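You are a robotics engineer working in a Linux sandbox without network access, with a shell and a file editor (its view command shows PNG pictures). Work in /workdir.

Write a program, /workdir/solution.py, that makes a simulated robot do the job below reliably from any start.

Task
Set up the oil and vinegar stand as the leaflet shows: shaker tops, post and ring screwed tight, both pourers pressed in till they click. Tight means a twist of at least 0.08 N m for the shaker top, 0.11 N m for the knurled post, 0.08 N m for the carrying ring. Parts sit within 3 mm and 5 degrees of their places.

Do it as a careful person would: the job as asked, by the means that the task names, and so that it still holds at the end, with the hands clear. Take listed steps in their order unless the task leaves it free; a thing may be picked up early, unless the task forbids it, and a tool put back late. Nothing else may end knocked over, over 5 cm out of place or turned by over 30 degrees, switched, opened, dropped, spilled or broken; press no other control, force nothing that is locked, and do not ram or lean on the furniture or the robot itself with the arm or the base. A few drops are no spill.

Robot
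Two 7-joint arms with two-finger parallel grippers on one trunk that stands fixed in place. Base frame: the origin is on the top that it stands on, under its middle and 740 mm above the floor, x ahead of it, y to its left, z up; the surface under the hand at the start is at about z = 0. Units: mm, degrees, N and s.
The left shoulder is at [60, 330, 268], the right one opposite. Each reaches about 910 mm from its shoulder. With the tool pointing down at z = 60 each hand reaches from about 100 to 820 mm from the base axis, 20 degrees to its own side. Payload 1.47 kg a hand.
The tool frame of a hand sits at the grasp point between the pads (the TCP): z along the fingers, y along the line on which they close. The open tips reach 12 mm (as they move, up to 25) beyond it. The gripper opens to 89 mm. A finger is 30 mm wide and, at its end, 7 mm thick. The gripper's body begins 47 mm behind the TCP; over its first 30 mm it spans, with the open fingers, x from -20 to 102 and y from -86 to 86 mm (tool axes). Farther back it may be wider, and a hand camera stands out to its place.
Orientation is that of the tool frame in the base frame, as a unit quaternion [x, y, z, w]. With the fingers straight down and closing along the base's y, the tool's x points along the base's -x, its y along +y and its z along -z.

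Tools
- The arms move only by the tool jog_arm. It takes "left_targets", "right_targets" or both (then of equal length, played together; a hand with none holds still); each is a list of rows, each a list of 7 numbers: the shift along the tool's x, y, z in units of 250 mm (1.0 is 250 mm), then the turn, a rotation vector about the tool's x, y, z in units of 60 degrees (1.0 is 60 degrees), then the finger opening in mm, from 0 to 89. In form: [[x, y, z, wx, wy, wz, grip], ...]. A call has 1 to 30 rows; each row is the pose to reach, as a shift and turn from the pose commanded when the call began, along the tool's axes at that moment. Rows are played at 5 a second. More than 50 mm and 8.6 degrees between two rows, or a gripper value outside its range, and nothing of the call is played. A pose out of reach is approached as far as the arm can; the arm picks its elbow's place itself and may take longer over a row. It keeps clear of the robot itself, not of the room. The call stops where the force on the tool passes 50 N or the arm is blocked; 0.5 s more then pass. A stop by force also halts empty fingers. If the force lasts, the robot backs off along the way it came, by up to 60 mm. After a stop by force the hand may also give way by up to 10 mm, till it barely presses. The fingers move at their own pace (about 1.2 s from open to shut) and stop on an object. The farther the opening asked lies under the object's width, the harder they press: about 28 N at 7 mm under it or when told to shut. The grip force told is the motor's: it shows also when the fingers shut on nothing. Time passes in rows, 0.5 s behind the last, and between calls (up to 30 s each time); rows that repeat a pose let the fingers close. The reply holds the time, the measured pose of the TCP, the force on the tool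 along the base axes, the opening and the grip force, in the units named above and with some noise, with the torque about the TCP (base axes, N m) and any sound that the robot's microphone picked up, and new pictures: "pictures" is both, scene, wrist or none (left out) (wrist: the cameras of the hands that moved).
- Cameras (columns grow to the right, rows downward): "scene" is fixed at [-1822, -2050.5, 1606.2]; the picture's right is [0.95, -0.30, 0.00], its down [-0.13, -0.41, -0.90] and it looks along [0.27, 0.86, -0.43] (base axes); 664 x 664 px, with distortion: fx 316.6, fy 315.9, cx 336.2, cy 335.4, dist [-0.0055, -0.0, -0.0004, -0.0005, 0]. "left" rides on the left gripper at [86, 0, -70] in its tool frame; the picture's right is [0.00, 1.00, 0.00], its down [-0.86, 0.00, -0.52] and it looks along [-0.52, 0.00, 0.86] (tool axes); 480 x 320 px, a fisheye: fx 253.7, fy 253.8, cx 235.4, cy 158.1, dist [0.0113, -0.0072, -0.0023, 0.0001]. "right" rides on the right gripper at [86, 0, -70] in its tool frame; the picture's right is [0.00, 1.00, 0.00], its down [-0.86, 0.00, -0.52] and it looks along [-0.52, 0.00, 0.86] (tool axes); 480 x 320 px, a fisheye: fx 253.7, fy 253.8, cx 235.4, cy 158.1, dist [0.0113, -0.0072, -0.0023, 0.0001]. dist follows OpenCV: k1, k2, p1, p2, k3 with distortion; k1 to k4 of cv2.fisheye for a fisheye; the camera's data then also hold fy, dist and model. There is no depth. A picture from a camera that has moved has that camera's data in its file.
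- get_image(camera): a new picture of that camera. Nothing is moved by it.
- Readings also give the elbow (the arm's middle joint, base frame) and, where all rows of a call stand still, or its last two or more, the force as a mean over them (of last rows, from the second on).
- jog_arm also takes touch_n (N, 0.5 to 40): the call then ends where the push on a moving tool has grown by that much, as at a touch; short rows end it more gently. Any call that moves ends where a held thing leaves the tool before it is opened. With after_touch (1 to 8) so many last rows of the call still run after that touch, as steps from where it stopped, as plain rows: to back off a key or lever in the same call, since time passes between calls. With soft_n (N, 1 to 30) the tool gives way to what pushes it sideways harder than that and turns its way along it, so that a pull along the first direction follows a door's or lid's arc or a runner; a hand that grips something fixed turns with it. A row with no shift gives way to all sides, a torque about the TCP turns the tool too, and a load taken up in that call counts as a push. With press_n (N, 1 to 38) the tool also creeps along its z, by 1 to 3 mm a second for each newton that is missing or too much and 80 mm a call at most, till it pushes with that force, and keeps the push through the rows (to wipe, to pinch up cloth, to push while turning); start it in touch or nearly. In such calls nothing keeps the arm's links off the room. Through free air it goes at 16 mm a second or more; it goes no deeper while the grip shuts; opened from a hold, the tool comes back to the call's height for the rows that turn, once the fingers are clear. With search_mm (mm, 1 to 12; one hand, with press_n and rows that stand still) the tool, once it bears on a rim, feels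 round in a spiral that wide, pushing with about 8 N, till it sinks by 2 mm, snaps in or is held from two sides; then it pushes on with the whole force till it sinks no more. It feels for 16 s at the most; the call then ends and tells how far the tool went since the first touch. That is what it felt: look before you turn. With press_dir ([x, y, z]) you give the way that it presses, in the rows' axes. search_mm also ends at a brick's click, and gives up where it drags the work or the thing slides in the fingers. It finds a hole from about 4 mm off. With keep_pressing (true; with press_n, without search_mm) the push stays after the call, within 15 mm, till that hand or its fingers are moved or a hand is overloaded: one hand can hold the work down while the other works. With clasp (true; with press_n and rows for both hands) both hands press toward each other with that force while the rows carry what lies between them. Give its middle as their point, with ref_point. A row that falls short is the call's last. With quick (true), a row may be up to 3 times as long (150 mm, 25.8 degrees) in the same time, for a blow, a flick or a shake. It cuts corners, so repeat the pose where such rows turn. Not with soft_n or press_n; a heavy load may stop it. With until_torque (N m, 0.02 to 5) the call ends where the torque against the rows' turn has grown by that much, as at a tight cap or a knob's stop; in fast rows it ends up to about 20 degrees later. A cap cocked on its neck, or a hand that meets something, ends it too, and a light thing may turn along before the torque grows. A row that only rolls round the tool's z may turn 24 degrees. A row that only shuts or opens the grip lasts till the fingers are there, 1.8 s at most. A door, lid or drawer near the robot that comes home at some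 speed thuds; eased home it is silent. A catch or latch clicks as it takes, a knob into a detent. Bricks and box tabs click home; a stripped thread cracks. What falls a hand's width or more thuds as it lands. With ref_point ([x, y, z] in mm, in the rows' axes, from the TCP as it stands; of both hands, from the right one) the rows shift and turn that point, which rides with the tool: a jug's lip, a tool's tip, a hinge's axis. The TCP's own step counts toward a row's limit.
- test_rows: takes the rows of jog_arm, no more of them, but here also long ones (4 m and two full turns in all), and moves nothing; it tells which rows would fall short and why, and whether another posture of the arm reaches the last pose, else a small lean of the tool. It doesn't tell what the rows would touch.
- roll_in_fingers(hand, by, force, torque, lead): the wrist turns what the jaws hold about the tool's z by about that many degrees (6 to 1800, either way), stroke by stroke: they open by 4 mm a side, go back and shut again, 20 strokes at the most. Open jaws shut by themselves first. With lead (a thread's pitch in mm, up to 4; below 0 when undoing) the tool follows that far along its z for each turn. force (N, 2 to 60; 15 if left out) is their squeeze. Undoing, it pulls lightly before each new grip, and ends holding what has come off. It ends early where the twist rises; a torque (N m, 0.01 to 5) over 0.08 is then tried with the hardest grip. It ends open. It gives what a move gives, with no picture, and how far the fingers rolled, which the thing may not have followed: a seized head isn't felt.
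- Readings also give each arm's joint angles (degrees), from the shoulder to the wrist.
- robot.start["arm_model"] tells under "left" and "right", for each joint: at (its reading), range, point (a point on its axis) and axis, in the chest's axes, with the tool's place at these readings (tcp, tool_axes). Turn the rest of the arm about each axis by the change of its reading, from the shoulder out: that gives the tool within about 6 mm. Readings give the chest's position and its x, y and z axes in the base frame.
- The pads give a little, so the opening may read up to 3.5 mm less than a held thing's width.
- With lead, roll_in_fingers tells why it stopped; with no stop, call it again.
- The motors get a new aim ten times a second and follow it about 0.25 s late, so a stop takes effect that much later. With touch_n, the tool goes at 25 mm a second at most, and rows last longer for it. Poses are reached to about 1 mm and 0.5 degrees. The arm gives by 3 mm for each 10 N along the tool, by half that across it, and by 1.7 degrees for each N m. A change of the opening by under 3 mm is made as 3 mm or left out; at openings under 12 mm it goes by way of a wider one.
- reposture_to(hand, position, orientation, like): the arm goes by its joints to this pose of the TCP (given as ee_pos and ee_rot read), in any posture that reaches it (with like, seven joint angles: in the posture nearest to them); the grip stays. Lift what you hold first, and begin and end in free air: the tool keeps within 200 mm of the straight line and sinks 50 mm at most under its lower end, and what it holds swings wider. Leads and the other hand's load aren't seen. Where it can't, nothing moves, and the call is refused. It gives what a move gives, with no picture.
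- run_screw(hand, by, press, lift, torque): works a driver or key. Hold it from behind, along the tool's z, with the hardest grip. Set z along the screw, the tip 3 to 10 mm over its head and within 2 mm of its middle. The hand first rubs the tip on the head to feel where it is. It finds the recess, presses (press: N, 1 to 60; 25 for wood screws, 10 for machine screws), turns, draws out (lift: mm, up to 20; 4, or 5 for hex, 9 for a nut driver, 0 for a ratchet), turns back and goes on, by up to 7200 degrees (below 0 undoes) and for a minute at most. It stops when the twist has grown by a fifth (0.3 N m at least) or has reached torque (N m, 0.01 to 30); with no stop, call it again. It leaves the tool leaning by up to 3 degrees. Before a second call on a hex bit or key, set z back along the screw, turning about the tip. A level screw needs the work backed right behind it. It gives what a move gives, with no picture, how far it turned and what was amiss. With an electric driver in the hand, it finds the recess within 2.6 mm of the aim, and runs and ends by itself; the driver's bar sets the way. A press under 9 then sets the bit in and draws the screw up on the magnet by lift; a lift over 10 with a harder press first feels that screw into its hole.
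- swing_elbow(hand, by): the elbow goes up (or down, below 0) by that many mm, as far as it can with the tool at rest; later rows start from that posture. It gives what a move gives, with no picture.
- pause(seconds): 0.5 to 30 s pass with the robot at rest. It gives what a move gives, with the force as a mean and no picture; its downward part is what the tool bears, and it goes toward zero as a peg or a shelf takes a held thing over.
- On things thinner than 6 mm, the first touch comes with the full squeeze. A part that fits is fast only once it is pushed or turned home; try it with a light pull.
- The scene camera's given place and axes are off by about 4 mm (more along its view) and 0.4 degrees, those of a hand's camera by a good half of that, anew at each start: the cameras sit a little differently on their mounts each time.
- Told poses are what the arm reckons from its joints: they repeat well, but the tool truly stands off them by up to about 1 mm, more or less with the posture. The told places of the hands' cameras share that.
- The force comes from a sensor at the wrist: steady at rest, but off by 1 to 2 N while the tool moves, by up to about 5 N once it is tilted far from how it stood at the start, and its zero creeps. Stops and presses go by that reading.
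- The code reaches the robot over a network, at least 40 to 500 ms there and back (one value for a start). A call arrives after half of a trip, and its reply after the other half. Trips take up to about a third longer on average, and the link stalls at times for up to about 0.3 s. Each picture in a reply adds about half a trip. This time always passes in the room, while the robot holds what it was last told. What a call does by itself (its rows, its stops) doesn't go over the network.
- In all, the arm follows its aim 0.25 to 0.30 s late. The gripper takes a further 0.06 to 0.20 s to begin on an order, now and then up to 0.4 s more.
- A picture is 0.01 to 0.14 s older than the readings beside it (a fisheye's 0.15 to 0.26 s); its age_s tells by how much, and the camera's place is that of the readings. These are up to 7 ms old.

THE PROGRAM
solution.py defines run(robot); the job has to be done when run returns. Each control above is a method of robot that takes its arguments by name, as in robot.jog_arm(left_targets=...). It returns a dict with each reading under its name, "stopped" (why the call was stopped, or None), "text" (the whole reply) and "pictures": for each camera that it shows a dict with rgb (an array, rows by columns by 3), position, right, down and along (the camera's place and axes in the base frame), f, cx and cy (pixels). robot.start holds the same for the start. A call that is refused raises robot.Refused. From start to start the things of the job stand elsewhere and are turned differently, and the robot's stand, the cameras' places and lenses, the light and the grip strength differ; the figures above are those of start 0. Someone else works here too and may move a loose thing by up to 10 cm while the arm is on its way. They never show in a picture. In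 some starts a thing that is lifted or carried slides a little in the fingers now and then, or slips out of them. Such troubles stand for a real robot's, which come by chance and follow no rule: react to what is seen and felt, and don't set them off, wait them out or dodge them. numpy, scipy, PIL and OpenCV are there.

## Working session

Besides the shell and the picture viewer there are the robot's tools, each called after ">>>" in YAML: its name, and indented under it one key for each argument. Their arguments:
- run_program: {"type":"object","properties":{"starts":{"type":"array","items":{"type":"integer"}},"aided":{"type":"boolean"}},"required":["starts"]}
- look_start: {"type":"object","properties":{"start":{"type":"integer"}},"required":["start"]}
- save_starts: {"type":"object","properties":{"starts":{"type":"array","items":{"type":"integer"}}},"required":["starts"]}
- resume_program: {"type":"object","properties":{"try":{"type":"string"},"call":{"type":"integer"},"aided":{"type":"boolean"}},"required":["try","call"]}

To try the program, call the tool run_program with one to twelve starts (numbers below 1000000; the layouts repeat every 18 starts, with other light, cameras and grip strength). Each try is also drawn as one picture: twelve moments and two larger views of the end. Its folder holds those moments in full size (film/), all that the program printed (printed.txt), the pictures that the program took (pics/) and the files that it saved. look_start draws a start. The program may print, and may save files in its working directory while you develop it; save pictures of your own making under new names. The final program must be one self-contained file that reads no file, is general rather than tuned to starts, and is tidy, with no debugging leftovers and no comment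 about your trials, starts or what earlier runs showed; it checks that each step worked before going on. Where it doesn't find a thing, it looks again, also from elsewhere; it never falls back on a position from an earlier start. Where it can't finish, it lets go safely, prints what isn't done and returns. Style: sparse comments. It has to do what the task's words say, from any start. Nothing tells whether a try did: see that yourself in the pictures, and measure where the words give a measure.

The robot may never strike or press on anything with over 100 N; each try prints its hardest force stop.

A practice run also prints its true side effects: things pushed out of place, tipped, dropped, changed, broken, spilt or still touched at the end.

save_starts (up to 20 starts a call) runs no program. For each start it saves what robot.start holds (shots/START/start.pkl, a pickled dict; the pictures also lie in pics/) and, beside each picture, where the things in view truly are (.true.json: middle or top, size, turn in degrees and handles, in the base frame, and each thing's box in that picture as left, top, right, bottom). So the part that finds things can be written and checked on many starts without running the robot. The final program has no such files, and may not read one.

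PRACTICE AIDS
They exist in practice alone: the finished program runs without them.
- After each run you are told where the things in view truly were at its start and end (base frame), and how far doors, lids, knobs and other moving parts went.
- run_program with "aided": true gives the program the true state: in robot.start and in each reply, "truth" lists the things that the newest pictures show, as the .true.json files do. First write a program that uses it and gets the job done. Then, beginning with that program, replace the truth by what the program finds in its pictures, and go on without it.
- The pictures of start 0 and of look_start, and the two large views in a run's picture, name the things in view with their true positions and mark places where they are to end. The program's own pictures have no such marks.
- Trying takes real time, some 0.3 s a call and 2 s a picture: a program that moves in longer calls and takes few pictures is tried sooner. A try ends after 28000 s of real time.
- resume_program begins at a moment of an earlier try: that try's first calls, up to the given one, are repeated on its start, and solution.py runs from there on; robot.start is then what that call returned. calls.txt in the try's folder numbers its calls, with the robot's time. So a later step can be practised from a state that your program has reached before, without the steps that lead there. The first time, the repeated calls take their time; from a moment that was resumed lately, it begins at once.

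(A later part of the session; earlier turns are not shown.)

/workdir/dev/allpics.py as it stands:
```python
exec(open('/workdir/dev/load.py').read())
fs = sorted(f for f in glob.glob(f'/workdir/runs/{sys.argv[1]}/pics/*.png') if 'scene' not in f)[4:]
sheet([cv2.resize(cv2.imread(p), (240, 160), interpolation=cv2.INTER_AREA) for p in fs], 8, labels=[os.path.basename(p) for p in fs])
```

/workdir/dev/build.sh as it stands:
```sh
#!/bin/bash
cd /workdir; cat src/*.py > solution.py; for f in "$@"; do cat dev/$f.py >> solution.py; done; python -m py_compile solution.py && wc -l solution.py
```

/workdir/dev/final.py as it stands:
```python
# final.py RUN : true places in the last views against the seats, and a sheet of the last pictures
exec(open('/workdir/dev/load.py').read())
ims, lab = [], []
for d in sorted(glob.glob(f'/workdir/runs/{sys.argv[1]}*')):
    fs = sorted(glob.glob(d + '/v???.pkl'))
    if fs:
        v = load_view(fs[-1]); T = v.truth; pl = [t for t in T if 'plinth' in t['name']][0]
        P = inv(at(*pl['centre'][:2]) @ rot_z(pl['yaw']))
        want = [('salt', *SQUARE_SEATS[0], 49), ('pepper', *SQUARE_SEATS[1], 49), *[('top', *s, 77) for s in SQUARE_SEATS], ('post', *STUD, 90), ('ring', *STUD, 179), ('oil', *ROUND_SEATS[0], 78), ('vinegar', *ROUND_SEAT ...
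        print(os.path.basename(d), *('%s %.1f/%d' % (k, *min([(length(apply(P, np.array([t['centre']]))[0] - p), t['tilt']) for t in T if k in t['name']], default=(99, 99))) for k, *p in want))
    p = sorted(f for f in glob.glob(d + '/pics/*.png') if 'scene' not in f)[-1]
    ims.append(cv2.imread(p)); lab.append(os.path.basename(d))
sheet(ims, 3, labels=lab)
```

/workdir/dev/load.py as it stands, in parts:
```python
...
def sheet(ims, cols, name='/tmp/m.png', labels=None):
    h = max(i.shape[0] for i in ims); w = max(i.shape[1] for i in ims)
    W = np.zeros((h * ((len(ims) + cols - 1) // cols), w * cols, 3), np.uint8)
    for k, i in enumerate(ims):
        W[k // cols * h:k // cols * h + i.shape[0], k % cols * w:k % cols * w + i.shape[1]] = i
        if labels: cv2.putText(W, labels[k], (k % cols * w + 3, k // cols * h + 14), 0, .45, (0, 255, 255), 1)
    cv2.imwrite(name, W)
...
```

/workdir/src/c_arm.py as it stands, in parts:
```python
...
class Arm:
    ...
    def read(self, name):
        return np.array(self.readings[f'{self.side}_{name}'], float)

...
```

>>> run_program:
  starts: [112,113,114,115,116,117]

```text
start 112: the program ran to its end; ended at 741 s after 493 calls; force stops 0; side effects: none; picture: runs/090_start112/film.png
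truly, at the start (base frame, mm): salt shaker middle [126.0, -180.0, 29.0], turned -56.0 degrees; pepper shaker middle [248.0, 88.0, 29.0], turned 19.0 degrees; oil bottle middle [264.0, 231.0, 58.0], turned -8.0 degrees; vinegar bottle middle [118.0, 135.0, 58.0], turned -6.0 degrees; shaker top middle [123.0, 3.0, 9.0], turned 1.0 degrees; shaker top middle [512.0, -113.0, 9.0], turned 52.0 degrees; knurled post middle [403.0, -184.0, 75.0], turned -45.0 degrees; carrying ring middle [378.0, -11.0, 7.0], turned 94.0 degrees; pourer middle [368.0, -299.0, 11.0], turned -77.0 degrees; pourer middle [624.0, -311.0, 11.0], turned -46.0 degrees; leaflet middle [550.0, 81.0, 133.0], turned -50.0 degrees; fittings block middle [446.0, -226.0, 10.0], turned -45.0 degrees; marble plinth middle [251.0, -102.0, 20.0], turned -45.0 degrees
truly, at the end (base frame, mm): salt shaker middle [195.0, -95.0, 49.0], turned -135.0 degrees; pepper shaker middle [258.0, -160.0, 49.0], turned -46.0 degrees; oil bottle middle [233.0, -39.0, 78.0], turned -70.0 degrees; vinegar bottle middle [315.0, -123.0, 78.0], turned -15.0 degrees; shaker top middle [258.0, -160.0, 77.0], turned -163.0 degrees; shaker top middle [195.0, -95.0, 77.0], turned -116.0 degrees; knurled post middle [261.0, -94.0, 90.0], turned -78.0 degrees; carrying ring middle [261.0, -94.0, 179.0], turned -45.0 degrees; pourer middle [315.0, -123.0, 151.0], turned 76.0 degrees; pourer middle [233.0, -39.0, 151.0], turned 17.0 degrees; leaflet middle [550.0, 81.0, 133.0], turned -50.0 degrees
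stopped (left hand): the held thing left the tool; the commanded pose is now the measured one
stopped (right hand): the held thing left the tool; the commanded pose is now the measured one
no way to take hold of the pourer where it lay
The stand is set up.

start 113: the program ran to its end; ended at 763 s after 439 calls; force stops 0; side effects: none; picture: runs/090_start113/film.png
truly, at the start (base frame, mm): salt shaker middle [232.0, -69.0, 29.0], turned 56.0 degrees; pepper shaker middle [184.0, 147.0, 29.0], turned -42.0 degrees; oil bottle middle [300.0, 33.0, 58.0], turned 63.0 degrees; vinegar bottle middle [164.0, -44.0, 58.0], turned 142.0 degrees; shaker top middle [504.0, -87.0, 9.0], turned 79.0 degrees; shaker top middle [315.0, -281.0, 9.0], turned -86.0 degrees; knurled post middle [546.0, -206.0, 75.0], turned -29.0 degrees; carrying ring middle [537.0, -409.0, 7.0], turned -136.0 degrees; pourer middle [449.0, -266.0, 11.0], turned -35.0 degrees; pourer middle [683.0, -408.0, 11.0], turned 81.0 degrees; leaflet middle [626.0, 13.0, 133.0], turned -44.0 degrees; marble plinth middle [357.0, -138.0, 20.0], turned -45.0 degrees; fittings block middle [599.0, -235.0, 10.0], turned -29.0 degrees
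truly, at the end (base frame, mm): salt shaker middle [300.0, -131.0, 49.0], turned 44.0 degrees; pepper shaker middle [364.0, -195.0, 49.0], turned -45.0 degrees; oil bottle middle [338.0, -75.0, 78.0], turned 17.0 degrees; vinegar bottle middle [420.0, -157.0, 78.0], turned -133.0 degrees; shaker top middle [300.0, -131.0, 77.0], turned -135.0 degrees; shaker top middle [364.0, -195.0, 77.0], turned 115.0 degrees; knurled post middle [366.0, -129.0, 90.0], turned -29.0 degrees; carrying ring middle [366.0, -129.0, 179.0], turned 137.0 degrees; pourer middle [338.0, -75.0, 151.0], turned 90.0 degrees; pourer middle [420.0, -157.0, 151.0], turned 40.0 degrees
stopped (right hand): the held thing left the tool; the commanded pose is now the measured one
no way to take hold of the pourer where it lay
The stand is set up.

start 114: the program ran to its end; ended at 635 s after 383 calls; force stops 0; side effects: none; picture: runs/090_start114/film.png
truly, at the start (base frame, mm): salt shaker middle [97.0, -135.0, 29.0], turned -69.0 degrees; pepper shaker middle [227.0, 134.0, 29.0], turned 38.0 degrees; oil bottle middle [145.0, 26.0, 58.0], turned 18.0 degrees; vinegar bottle middle [372.0, 33.0, 58.0], turned -17.0 degrees; shaker top middle [200.0, -208.0, 9.0], turned -53.0 degrees; shaker top middle [525.0, -121.0, 9.0], turned -27.0 degrees; knurled post middle [427.0, -236.0, 75.0], turned -44.0 degrees; carrying ring middle [371.0, -319.0, 7.0], turned 155.0 degrees; pourer middle [605.0, -236.0, 11.0], turned 30.0 degrees; pourer middle [670.0, -324.0, 11.0], turned 146.0 degrees; leaflet middle [497.0, 158.0, 133.0], turned -48.0 degrees; marble plinth middle [322.0, -102.0, 20.0], turned -45.0 degrees; fittings block middle [470.0, -278.0, 10.0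], turned -44.0 degrees
truly, at the end (base frame, mm): salt shaker middle [265.0, -96.0, 49.0], turned -47.0 degrees; pepper shaker middle [329.0, -160.0, 49.0], turned 45.0 degrees; oil bottle middle [302.0, -40.0, 78.0], turned 66.0 degrees; vinegar bottle middle [385.0, -122.0, 78.0], turned -8.0 degrees; shaker top middle [265.0, -96.0, 77.0], turned 135.0 degrees; shaker top middle [329.0, -160.0, 77.0], turned 137.0 degrees; knurled post middle [331.0, -94.0, 90.0], turned 4.0 degrees; carrying ring middle [331.0, -94.0, 179.0], turned -43.0 degrees; pourer middle [385.0, -122.0, 151.0], turned -33.0 degrees; leaflet middle [497.0, 158.0, 133.0], turned -48.0 degrees
reposture_to was refused: it found no way there; nothing moved
The stand is set up.

start 115: the program ran to its end; ended at 649 s after 386 calls; force stops 0; side effects: none; picture: runs/090_start115/film.png
truly, at the start (base frame, mm): salt shaker middle [92.0, -86.0, 29.0], turned 29.0 degrees; pepper shaker middle [277.0, 121.0, 29.0], turned 132.0 degrees; oil bottle middle [386.0, 30.0, 58.0], turned -44.0 degrees; vinegar bottle middle [52.0, 106.0, 58.0], turned 43.0 degrees; shaker top middle [139.0, -131.0, 9.0], turned 121.0 degrees; shaker top middle [184.0, -194.0, 9.0], turned 24.0 degrees; knurled post middle [394.0, -156.0, 75.0], turned -54.0 degrees; carrying ring middle [527.0, -49.0, 7.0], turned -97.0 degrees; pourer middle [268.0, -263.0, 11.0], turned -170.0 degrees; pourer middle [442.0, -14.0, 11.0], turned -48.0 degrees; fittings block middle [430.0, -204.0, 10.0], turned -54.0 degrees; leaflet middle [383.0, 239.0, 133.0], turned -42.0 degrees; marble plinth middle [251.0, -32.0, 20.0], turned -45.0 degrees; water glass middle [894.0, -124.0, 45.0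], turned -20.0 degrees
truly, at the end (base frame, mm): salt shaker middle [194.0, -25.0, 49.0], turned 45.0 degrees; pepper shaker middle [257.0, -89.0, 49.0], turned 136.0 degrees; oil bottle middle [231.0, 30.0, 78.0], turned -94.0 degrees; vinegar bottle middle [313.0, -51.0, 78.0], turned 101.0 degrees; shaker top middle [257.0, -89.0, 77.0], turned -41.0 degrees; shaker top middle [194.0, -25.0, 77.0], turned -176.0 degrees; knurled post middle [260.0, -23.0, 90.0], turned -80.0 degrees; carrying ring middle [260.0, -23.0, 179.0], turned -44.0 degrees; pourer middle [231.0, 30.0, 151.0], turned 165.0 degrees; pourer middle [313.0, -51.0, 151.0], turned -31.0 degrees; leaflet middle [383.0, 239.0, 133.0], turned -42.0 degrees
The stand is set up.

start 116: the program ran to its end; ended at 608 s after 392 calls; force stops 0; side effects: none; picture: runs/090_start116/film.png
truly, at the start (base frame, mm): salt shaker middle [199.0, 226.0, 29.0], turned 98.0 degrees; pepper shaker middle [171.0, -161.0, 29.0], turned 32.0 degrees; oil bottle middle [77.0, -105.0, 58.0], turned -68.0 degrees; vinegar bottle middle [101.0, 138.0, 58.0], turned 40.0 degrees; shaker top middle [394.0, 13.0, 9.0], turned -156.0 degrees; shaker top middle [544.0, -281.0, 9.0], turned -104.0 degrees; knurled post middle [415.0, -117.0, 75.0], turned -45.0 degrees; carrying ring middle [333.0, -223.0, 7.0], turned -67.0 degrees; pourer middle [485.0, -94.0, 11.0], turned -42.0 degrees; pourer middle [416.0, -201.0, 11.0], turned -37.0 degrees; leaflet middle [545.0, 126.0, 133.0], turned -58.0 degrees; fittings block middle [457.0, -159.0, 10.0], turned -45.0 degrees; marble plinth middle [251.0, -32.0, 20.0], turned -45.0 degrees
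truly, at the end (base frame, mm): salt shaker middle [194.0, -25.0, 49.0], turned 136.0 degrees; pepper shaker middle [258.0, -89.0, 49.0], turned 46.0 degrees; oil bottle middle [232.0, 31.0, 78.0], turned 46.0 degrees; vinegar bottle middle [314.0, -51.0, 78.0], turned 100.0 degrees; shaker top middle [258.0, -89.0, 77.0], turned 0.0 degrees; shaker top middle [194.0, -25.0, 77.0], turned 81.0 degrees; knurled post middle [260.0, -23.0, 90.0], turned 7.0 degrees; carrying ring middle [260.0, -23.0, 179.0], turned -44.0 degrees; pourer middle [232.0, 31.0, 151.0], turned -146.0 degrees; pourer middle [314.0, -51.0, 151.0], turned 0.0 degrees; leaflet middle [545.0, 126.0, 133.0], turned -58.0 degrees
The stand is set up.

start 117: the program ran to its end; ended at 628 s after 390 calls; force stops 0; side effects: none; picture: runs/090_start117/film.png
truly, at the start (base frame, mm): salt shaker middle [285.0, 72.0, 29.0], turned -176.0 degrees; pepper shaker middle [263.0, -248.0, 29.0], turned -161.0 degrees; oil bottle middle [78.0, 80.0, 58.0], turned -126.0 degrees; vinegar bottle middle [439.0, -7.0, 58.0], turned 26.0 degrees; shaker top middle [185.0, -172.0, 9.0], turned -144.0 degrees; shaker top middle [481.0, -475.0, 9.0], turned 1.0 degrees; knurled post middle [509.0, -219.0, 75.0], turned -45.0 degrees; carrying ring middle [413.0, -378.0, 7.0], turned -17.0 degrees; pourer middle [673.0, -133.0, 11.0], turned -68.0 degrees; pourer middle [575.0, -449.0, 11.0], turned -42.0 degrees; leaflet middle [532.0, 175.0, 133.0], turned -55.0 degrees; fittings block middle [552.0, -262.0, 10.0], turned -45.0 degrees; marble plinth middle [357.0, -138.0, 20.0], turned -45.0 degrees
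truly, at the end (base frame, mm): salt shaker middle [300.0, -131.0, 49.0], turned 134.0 degrees; pepper shaker middle [364.0, -195.0, 49.0], turned -136.0 degrees; oil bottle middle [337.0, -76.0, 78.0], turned 100.0 degrees; vinegar bottle middle [420.0, -157.0, 78.0], turned 21.0 degrees; shaker top middle [300.0, -131.0, 77.0], turned 44.0 degrees; shaker top middle [364.0, -195.0, 77.0], turned -156.0 degrees; knurled post middle [366.0, -129.0, 90.0], turned -45.0 degrees; carrying ring middle [366.0, -129.0, 179.0], turned -47.0 degrees; pourer middle [420.0, -157.0, 151.0], turned -46.0 degrees; pourer middle [337.0, -76.0, 151.0], turned 0.0 degrees; leaflet middle [532.0, 175.0, 133.0], turned -55.0 degrees
The stand is set up.
```

```bash
cd /workdir && export OMP_NUM_THREADS=1 && python dev/final.py 090 && cp /tmp/m.png /tmp/m1.png && python dev/allpics.py 090_start112 && cp /tmp/m.png /tmp/m2.png && python - <<'E'
exec(open('/workdir/dev/load.py').read())
fs = sorted(f for f in glob.glob('/workdir/runs/090_start113/pics/*.png') if 'scene' not in f)[-24:]
sheet([cv2.resize(cv2.imread(p), (240, 160), interpolation=cv2.INTER_AREA) for p in fs], 8, labels=[os.path.basename(p) for p in fs])
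E
```

```text
(no output)
```

View /tmp/m1.png

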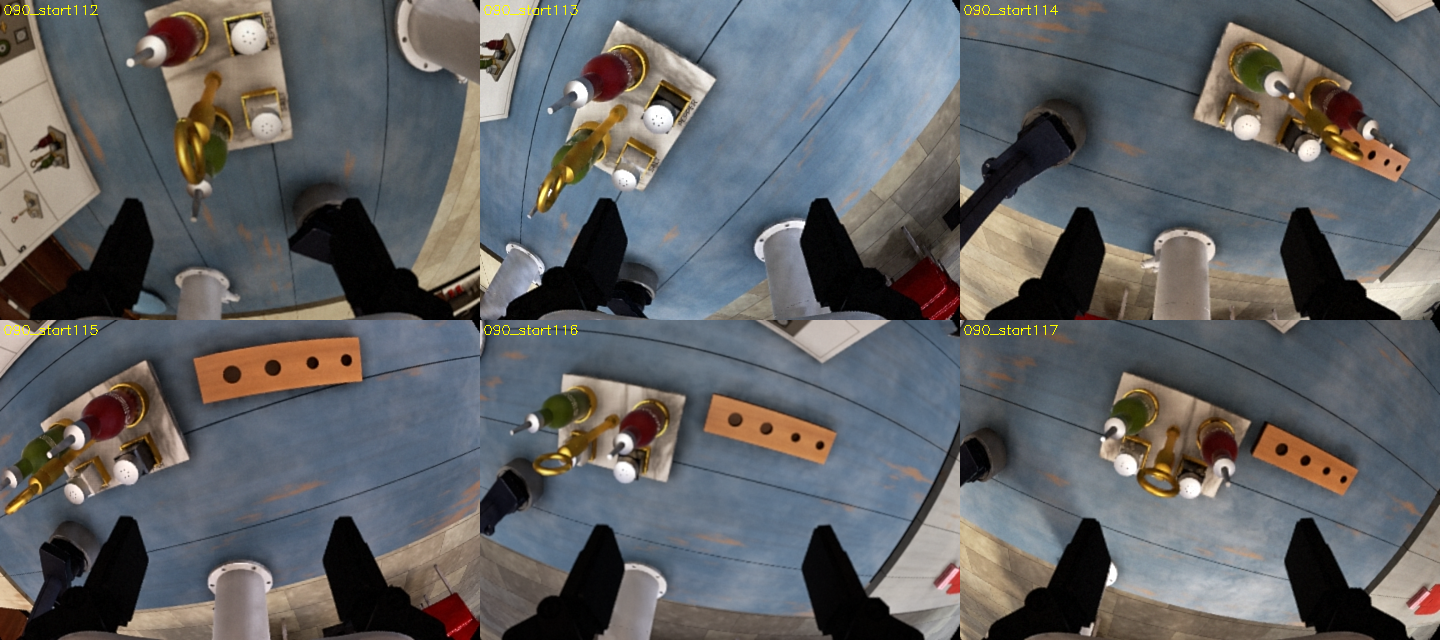

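View /tmp/m2.png

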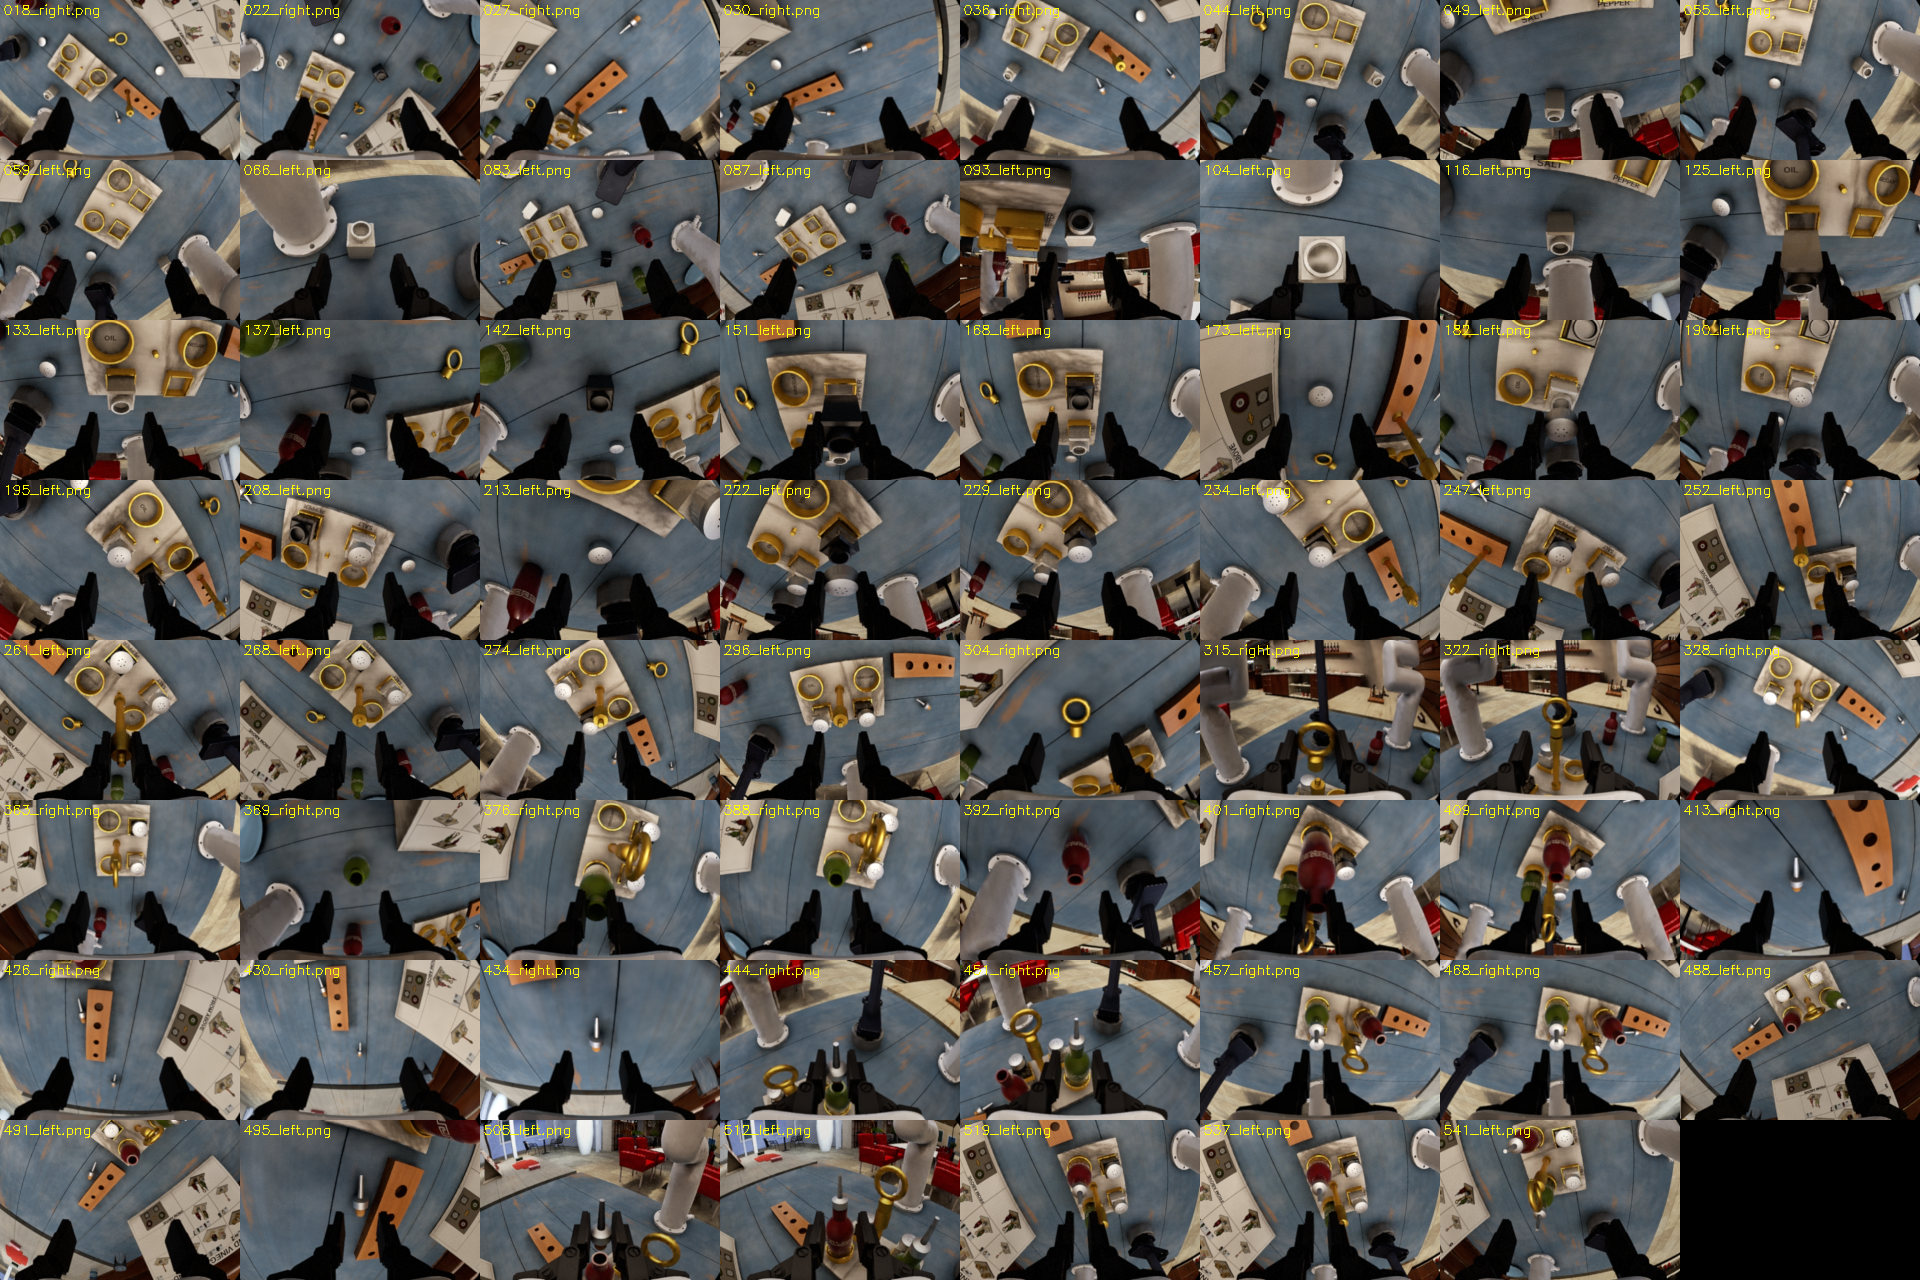

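View /tmp/m.png

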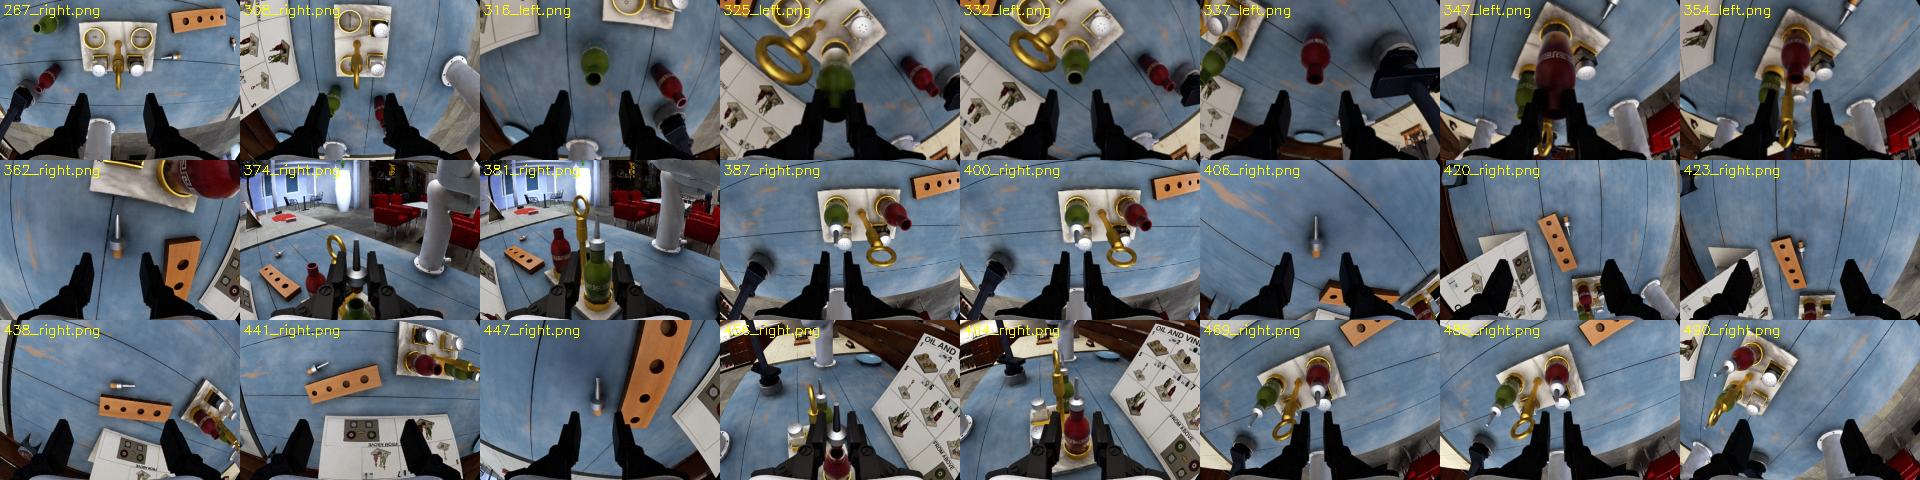

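>>> run_program:
  starts: [118,119,120,121,122,123]

```text
start 118: the program ran to its end; ended at 875 s after 475 calls; force stops 0; side effects: none; picture: runs/091_start118/film.png
truly, at the start (base frame, mm): salt shaker middle [380.0, 238.0, 29.0], turned 57.0 degrees; pepper shaker middle [378.0, 175.0, 29.0], turned -9.0 degrees; oil bottle middle [182.0, 106.0, 58.0], turned -152.0 degrees; vinegar bottle middle [455.0, -25.0, 58.0], turned -63.0 degrees; shaker top middle [183.0, -311.0, 9.0], turned -91.0 degrees; shaker top middle [386.0, -230.0, 9.0], turned 155.0 degrees; knurled post middle [290.0, -259.0, 75.0], turned -86.0 degrees; carrying ring middle [160.0, -128.0, 7.0], turned -135.0 degrees; pourer middle [491.0, -430.0, 11.0], turned 135.0 degrees; pourer middle [438.0, -123.0, 11.0], turned -177.0 degrees; leaflet middle [620.0, -136.0, 133.0], turned -93.0 degrees; fittings block middle [294.0, -319.0, 10.0], turned -86.0 degrees; marble plinth middle [305.0, -50.0, 20.0], turned -90.0 degrees; water glass middle [695.0, -570.0, 45.0], turned -65.0 degrees
truly, at the end (base frame, mm): salt shaker middle [269.0, -5.0, 49.0], turned 0.0 degrees; pepper shaker middle [269.0, -95.0, 49.0], turned -91.0 degrees; oil bottle middle [336.0, 8.0, 78.0], turned -132.0 degrees; vinegar bottle middle [336.0, -108.0, 78.0], turned 180.0 degrees; shaker top middle [269.0, -5.0, 77.0], turned 45.0 degrees; shaker top middle [269.0, -95.0, 77.0], turned 2.0 degrees; knurled post middle [317.0, -50.0, 90.0], turned -62.0 degrees; carrying ring middle [317.0, -50.0, 179.0], turned -91.0 degrees; pourer middle [336.0, -108.0, 151.0], turned -64.0 degrees; pourer middle [336.0, 8.0, 151.0], turned 29.0 degrees
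the pourer does not click
the pourer is not where it was
The stand is set up.

start 119: the program ran to its end; ended at 712 s after 444 calls; force stops 0; side effects: none; picture: runs/091_start119/film.png
truly, at the start (base frame, mm): salt shaker middle [127.0, 136.0, 29.0], turned 157.0 degrees; pepper shaker middle [72.0, 63.0, 29.0], turned -20.0 degrees; oil bottle middle [79.0, -131.0, 58.0], turned 11.0 degrees; vinegar bottle middle [159.0, 243.0, 58.0], turned 97.0 degrees; shaker top middle [523.0, -286.0, 9.0], turned 39.0 degrees; shaker top middle [282.0, -245.0, 9.0], turned -124.0 degrees; knurled post middle [403.0, -113.0, 75.0], turned -45.0 degrees; carrying ring middle [182.0, -162.0, 7.0], turned 18.0 degrees; pourer middle [393.0, -319.0, 11.0], turned -139.0 degrees; pourer middle [317.0, 66.0, 11.0], turned -91.0 degrees; leaflet middle [541.0, 104.0, 133.0], turned -43.0 degrees; fittings block middle [446.0, -155.0, 10.0], turned -45.0 degrees; marble plinth middle [251.0, -32.0, 20.0], turned -45.0 degrees
truly, at the end (base frame, mm): salt shaker middle [194.0, -25.0, 49.0], turned 134.0 degrees; pepper shaker middle [258.0, -89.0, 49.0], turned -45.0 degrees; oil bottle middle [232.0, 31.0, 78.0], turned 45.0 degrees; vinegar bottle middle [314.0, -51.0, 78.0], turned 112.0 degrees; shaker top middle [258.0, -89.0, 77.0], turned -131.0 degrees; shaker top middle [194.0, -25.0, 77.0], turned 8.0 degrees; knurled post middle [260.0, -23.0, 90.0], turned -20.0 degrees; carrying ring middle [260.0, -23.0, 179.0], turned 136.0 degrees; pourer middle [314.0, -51.0, 151.0], turned -15.0 degrees; pourer middle [232.0, 31.0, 151.0], turned -151.0 degrees
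reposture_to was refused: it found no way there; nothing moved
reposture_to was refused: it found no way there; nothing moved
reposture_to was refused: it found no way there; nothing moved
reposture_to was refused: it found no way there; nothing moved
reposture_to was refused: it found no way there; nothing moved
reposture_to was refused: it found no way there; nothing moved
reposture_to was refused: it found no way there; nothing moved
reposture_to was refused: it found no way there; nothing moved
The stand is set up.

start 120: the program ran to its end; ended at 592 s after 386 calls; force stops 0; side effects: none; picture: runs/091_start120/film.png
truly, at the start (base frame, mm): salt shaker middle [267.0, -314.0, 29.0], turned -101.0 degrees; pepper shaker middle [196.0, 253.0, 29.0], turned 16.0 degrees; oil bottle middle [166.0, -34.0, 58.0], turned -40.0 degrees; vinegar bottle middle [207.0, 113.0, 58.0], turned -10.0 degrees; shaker top middle [696.0, -230.0, 9.0], turned -12.0 degrees; shaker top middle [348.0, -350.0, 9.0], turned -36.0 degrees; knurled post middle [478.0, -174.0, 75.0], turned -47.0 degrees; carrying ring middle [446.0, -424.0, 7.0], turned 39.0 degrees; pourer middle [428.0, -241.0, 11.0], turned -156.0 degrees; pourer middle [514.0, -83.0, 11.0], turned 105.0 degrees; leaflet middle [524.0, 125.0, 133.0], turned -47.0 degrees; marble plinth middle [322.0, -102.0, 20.0], turned -45.0 degrees; fittings block middle [519.0, -218.0, 10.0], turned -47.0 degrees
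truly, at the end (base frame, mm): salt shaker middle [264.0, -96.0, 49.0], turned -136.0 degrees; pepper shaker middle [327.0, -160.0, 49.0], turned 46.0 degrees; oil bottle middle [302.0, -41.0, 78.0], turned -75.0 degrees; vinegar bottle middle [384.0, -122.0, 78.0], turned 43.0 degrees; shaker top middle [327.0, -160.0, 77.0], turned -99.0 degrees; shaker top middle [264.0, -96.0, 77.0], turned 81.0 degrees; knurled post middle [330.0, -94.0, 90.0], turned -39.0 degrees; carrying ring middle [330.0, -94.0, 179.0], turned -42.0 degrees; pourer middle [384.0, -122.0, 151.0], turned -32.0 degrees; pourer middle [302.0, -41.0, 151.0], turned 90.0 degrees; leaflet middle [524.0, 125.0, 133.0], turned -47.0 degrees
no free way for the right arm
The stand is set up.

start 121: the program ran to its end; ended at 749 s after 395 calls; force stops 0; side effects: none; picture: runs/091_start121/film.png
truly, at the start (base frame, mm): salt shaker middle [71.0, -115.0, 29.0], turned -7.0 degrees; pepper shaker middle [142.0, 210.0, 29.0], turned 162.0 degrees; oil bottle middle [262.0, 123.0, 58.0], turned 99.0 degrees; vinegar bottle middle [-20.0, 135.0, 58.0], turned 20.0 degrees; shaker top middle [250.0, -260.0, 9.0], turned 142.0 degrees; shaker top middle [442.0, -91.0, 9.0], turned 167.0 degrees; knurled post middle [368.0, -148.0, 75.0], turned -45.0 degrees; carrying ring middle [305.0, 17.0, 7.0], turned -70.0 degrees; pourer middle [497.0, -317.0, 11.0], turned -149.0 degrees; pourer middle [526.0, -223.0, 11.0], turned -51.0 degrees; leaflet middle [459.0, 169.0, 133.0], turned -48.0 degrees; fittings block middle [410.0, -191.0, 10.0], turned -45.0 degrees; marble plinth middle [216.0, -67.0, 20.0], turned -45.0 degrees; water glass middle [859.0, -159.0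, 45.0], turned -20.0 degrees
truly, at the end (base frame, mm): salt shaker middle [158.0, -61.0, 49.0], turned 46.0 degrees; pepper shaker middle [222.0, -124.0, 49.0], turned -135.0 degrees; oil bottle middle [197.0, -5.0, 78.0], turned -85.0 degrees; vinegar bottle middle [279.0, -87.0, 78.0], turned 146.0 degrees; shaker top middle [222.0, -124.0, 77.0], turned -10.0 degrees; shaker top middle [158.0, -61.0, 77.0], turned -62.0 degrees; knurled post middle [224.0, -59.0, 90.0], turned -47.0 degrees; carrying ring middle [224.0, -59.0, 179.0], turned -42.0 degrees; pourer middle [279.0, -87.0, 151.0], turned -14.0 degrees; leaflet middle [459.0, 169.0, 133.0], turned -48.0 degrees
The stand is set up.

start 122: the program ran to its end; ended at 860 s after 542 calls; force stops 0; side effects: none; picture: runs/091_start122/film.png
truly, at the start (base frame, mm): salt shaker middle [107.0, 3.0, 29.0], turned -96.0 degrees; pepper shaker middle [185.0, -148.0, 29.0], turned 60.0 degrees; oil bottle middle [340.0, 135.0, 58.0], turned 91.0 degrees; vinegar bottle middle [214.0, -40.0, 58.0], turned 88.0 degrees; shaker top middle [343.0, -356.0, 9.0], turned 94.0 degrees; shaker top middle [711.0, -308.0, 9.0], turned 141.0 degrees; knurled post middle [530.0, -285.0, 75.0], turned -42.0 degrees; carrying ring middle [489.0, -313.0, 7.0], turned 35.0 degrees; pourer middle [401.0, -459.0, 11.0], turned 62.0 degrees; pourer middle [657.0, -461.0, 11.0], turned -128.0 degrees; leaflet middle [692.0, -7.0, 133.0], turned -38.0 degrees; marble plinth middle [392.0, -173.0, 20.0], turned -45.0 degrees; fittings block middle [574.0, -326.0, 10.0], turned -42.0 degrees
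truly, at the end (base frame, mm): salt shaker middle [335.0, -167.0, 49.0], turned -45.0 degrees; pepper shaker middle [399.0, -230.0, 49.0], turned 44.0 degrees; oil bottle middle [373.0, -111.0, 78.0], turned 59.0 degrees; vinegar bottle middle [455.0, -192.0, 78.0], turned 120.0 degrees; shaker top middle [335.0, -167.0, 77.0], turned -36.0 degrees; shaker top middle [399.0, -230.0, 77.0], turned 38.0 degrees; knurled post middle [401.0, -165.0, 90.0], turned -34.0 degrees; carrying ring middle [401.0, -165.0, 179.0], turned -43.0 degrees; pourer middle [373.0, -111.0, 151.0], turned 114.0 degrees; pourer middle [455.0, -192.0, 151.0], turned -45.0 degrees
stopped (left hand): the held thing left the tool; the commanded pose is now the measured one
no way to take hold of the salt shaker where it lay
the salt shaker is not where it was
The stand is set up.

start 123: the program ran to its end; ended at 618 s after 395 calls; force stops 0; side effects: none; picture: runs/091_start123/film.png
truly, at the start (base frame, mm): salt shaker middle [278.0, 133.0, 29.0], turned -73.0 degrees; pepper shaker middle [100.0, 32.0, 29.0], turned 1.0 degrees; oil bottle middle [425.0, 17.0, 58.0], turned 117.0 degrees; vinegar bottle middle [218.0, 215.0, 58.0], turned 102.0 degrees; shaker top middle [459.0, -298.0, 9.0], turned 122.0 degrees; shaker top middle [349.0, -181.0, 9.0], turned 13.0 degrees; knurled post middle [395.0, -121.0, 75.0], turned -43.0 degrees; carrying ring middle [617.0, -215.0, 7.0], turned -145.0 degrees; pourer middle [534.0, -127.0, 11.0], turned -5.0 degrees; leaflet middle [435.0, 273.0, 133.0], turned -56.0 degrees; fittings block middle [439.0, -161.0, 10.0], turned -43.0 degrees; marble plinth middle [251.0, -32.0, 20.0], turned -45.0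 degrees
truly, at the end (base frame, mm): salt shaker middle [194.0, -25.0, 49.0], turned -44.0 degrees; pepper shaker middle [257.0, -88.0, 49.0], turned 46.0 degrees; oil bottle middle [232.0, 31.0, 78.0], turned 28.0 degrees; vinegar bottle middle [313.0, -52.0, 78.0], turned 132.0 degrees; shaker top middle [194.0, -25.0, 77.0], turned -36.0 degrees; shaker top middle [257.0, -88.0, 77.0], turned -139.0 degrees; knurled post middle [260.0, -23.0, 90.0], turned -57.0 degrees; carrying ring middle [260.0, -23.0, 179.0], turned -42.0 degrees; pourer middle [313.0, -52.0, 151.0], turned -1.0 degrees; pourer middle [232.0, 31.0, 151.0], turned 1.0 degrees; leaflet middle [435.0, 273.0, 133.0], turned -56.0 degrees
The stand is set up.
```

```bash
cd /workdir && export OMP_NUM_THREADS=1 && python - <<'E'
exec(open('/workdir/dev/load.py').read())
g=lambda r: sorted(f for f in glob.glob(f'/workdir/runs/{r}/pics/*.png') if 'scene' not in f)
fs = g('091_start118')[-19:]+g('091_start121')[-1:]
sheet([cv2.resize(cv2.imread(p), (360, 240), interpolation=cv2.INTER_AREA) for p in fs], 5, labels=[p.split('start')[1] for p in fs], name='/tmp/m1.png')
fs = g('091_start122')[8:40]
sheet([cv2.resize(cv2.imread(p), (240, 160), interpolation=cv2.INTER_AREA) for p in fs], 8, labels=[os.path.basename(p) for p in fs])
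E
grep -n -i "refus" runs/091_start119/calls.txt | head; wc -l runs/091_start119/calls.txt; awk '{d=$2-p; p=$2; if ($4=="get_image") printf "[%s]\n", $1; else printf "%s%.1f ", substr($4,1,1), d}' runs/091_start118/calls.txt | tail -20
```

```text
436 runs/091_start119/calls.txt
j1.7 j2.7 j1.7 j1.9 r3.6 r3.1 p1.3 [318]
j2.3 j1.3 j4.3 j1.5 j1.5 p1.4 [325]
j2.4 r2.3 r2.8 p1.3 [330]
j2.2 j2.7 j1.1 j1.1 j1.1 j1.1 j1.1 j1.2 j1.1 j1.1 j1.1 j2.5 p1.4 [344]
j3.3 r1.8 r2.6 r2.6 r1.7 p1.4 [351]
j2.3 j2.7 j1.7 j1.9 r2.4 r2.3 r2.4 p1.4 [360]
j2.2 j1.3 j4.3 j1.5 j1.5 p1.4 [367]
j2.5 r2.3 r2.3 r1.9 p1.3 [373]
j2.0 j2.7 j1.1 j1.1 j1.1 j1.1 j1.1 j1.2 j1.2 j1.2 j1.1 j1.1 j1.1 j1.1 j1.1 j1.2 j1.1 j1.1 j1.1 j1.1 j1.1 j1.1 j1.1 j1.8 j1.1 j1.1 j1.1 j2.9 p1.4 [403]
p2.8 p1.8 j1.5 j1.6 r1.2 p1.3 [410]
p3.0 p1.8 j2.4 r2.3 p1.3 [416]
r3.1 p1.3 [419]
r2.8 p1.3 [422]
j5.3 r3.0 r2.9 p1.3 [427]
j2.2 j2.7 j1.8 j1.9 r3.1 r2.8 r4.0 r1.2 p1.4 [437]
j2.2 j1.3 j4.3 j1.3 j1.5 p1.4 [444]
j2.5 r2.4 r2.4 r1.7 p1.4 [450]
j2.1 j2.7 j1.1 j1.1 j1.1 j1.1 j1.1 j1.1 j1.1 j1.1 j1.1 j1.1 j1.1 j1.1 j2.7 p1.4 [467]
j3.4 r2.4 p1.3 [471]
r3.2 r2.6 r1.6 r1.7 
```

View /tmp/m1.png

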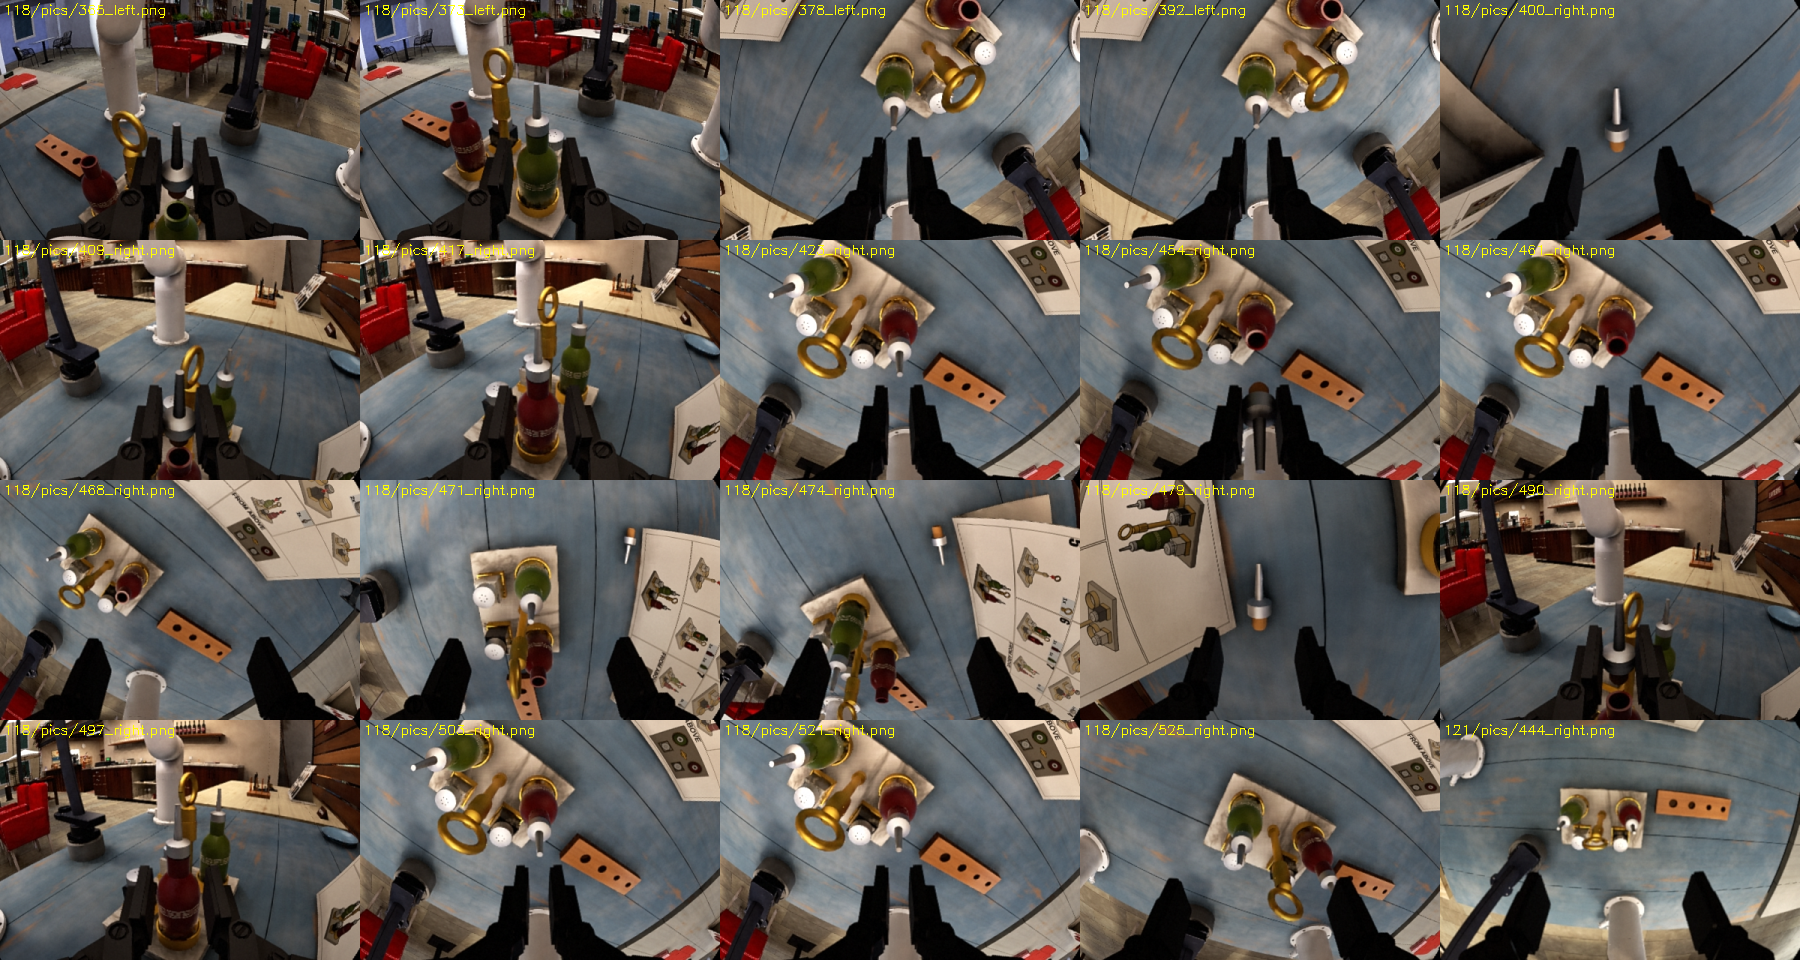

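View /tmp/m.png

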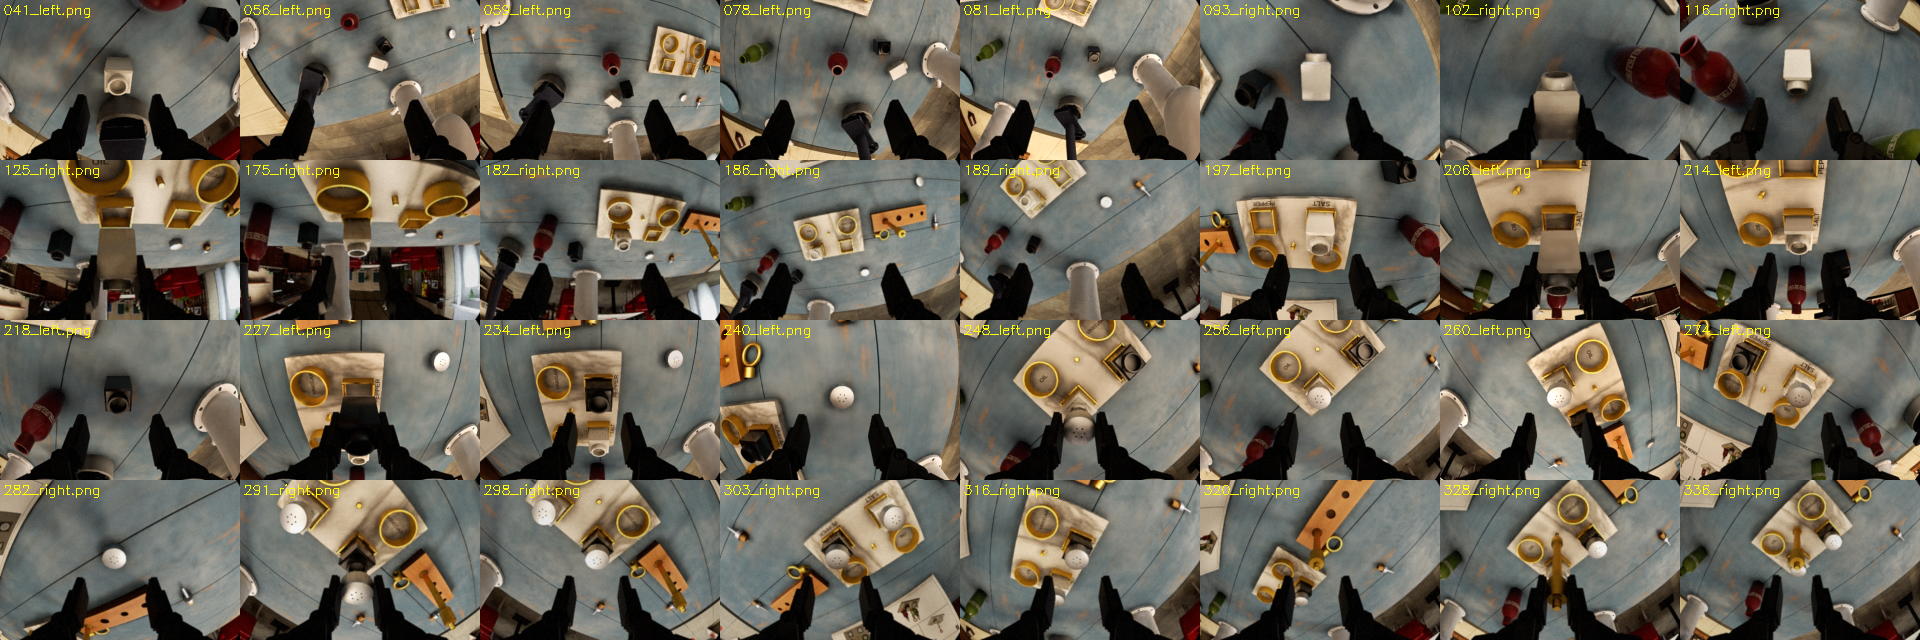

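```bash
cd /workdir && grep -n "class Pourer" -A14 src/e_parts.py; grep -n "^Hold" -B3 -A3 src/e_parts.py; dev/build.sh aid
```

```text
88:class Pourer(Part):
89-    solids = [*cones([(5.9, 0), (8.1, 17.4)], WOOD), drum(10.9, 17.4, 28.5), *cones([(3.8, 28.5), (1.7, 62)])]
90-    holds = [Hold(at(z=23), 21.6, 8, 11, (90, 82, 98, 75, 105)), Hold(at(z=23), 21.6, 8, 0, ANY_WAY)]
91-    rests = [at(z=11) @ rot_y(90)]
92-    overlap, travel, perches, sharpness, waist = 15, 1, True, .67, 23
93-    finish = Hold(at(z=28.5), 13, -4, 0, ())
94-
95-
96-class Leaflet(Thing):
97-    """A folded sheet that stands like a tent behind the stand; z runs up its front."""
98-    solids = [slab(-210, 210, 0, 1, 0, 305), slab(-209, 209, 2, 100, 0, 290, UNSEEN), slab(-220, 220, 0, 1, -13, -12, TABLE),
99-              *(slab(x, x + 1, 0, 1, 5, 45, TABLE) for x in (-221, 220))]
100-    rests = [frame([0, -95, 0], [-29.5, 0, 0])]
101-    sharpness, front = .72, 110
102-
2-
3-# A part is gripped at spot, where it is width wide, with the finger tips depth beyond that point.
4-# Pitch 0 is a hand that comes down the spot's z axis; one that comes from the side sits higher by shift.
5:Hold = namedtuple('Hold', 'spot width depth shift pitches')
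6-FROM_ABOVE = (0, 15, -15, 30, -30, 45, 60, 75, 90, 105)
7-ANY_WAY = (0, 30, -30, 45, -45, 60, -60, 75, -75, 90, -90, 105, -105, 120, -120, 135, -135, 150, -150, 180)
8-ASPECTS = unit(RNG.normal(size=(300, 3)))
2005 solution.py
```

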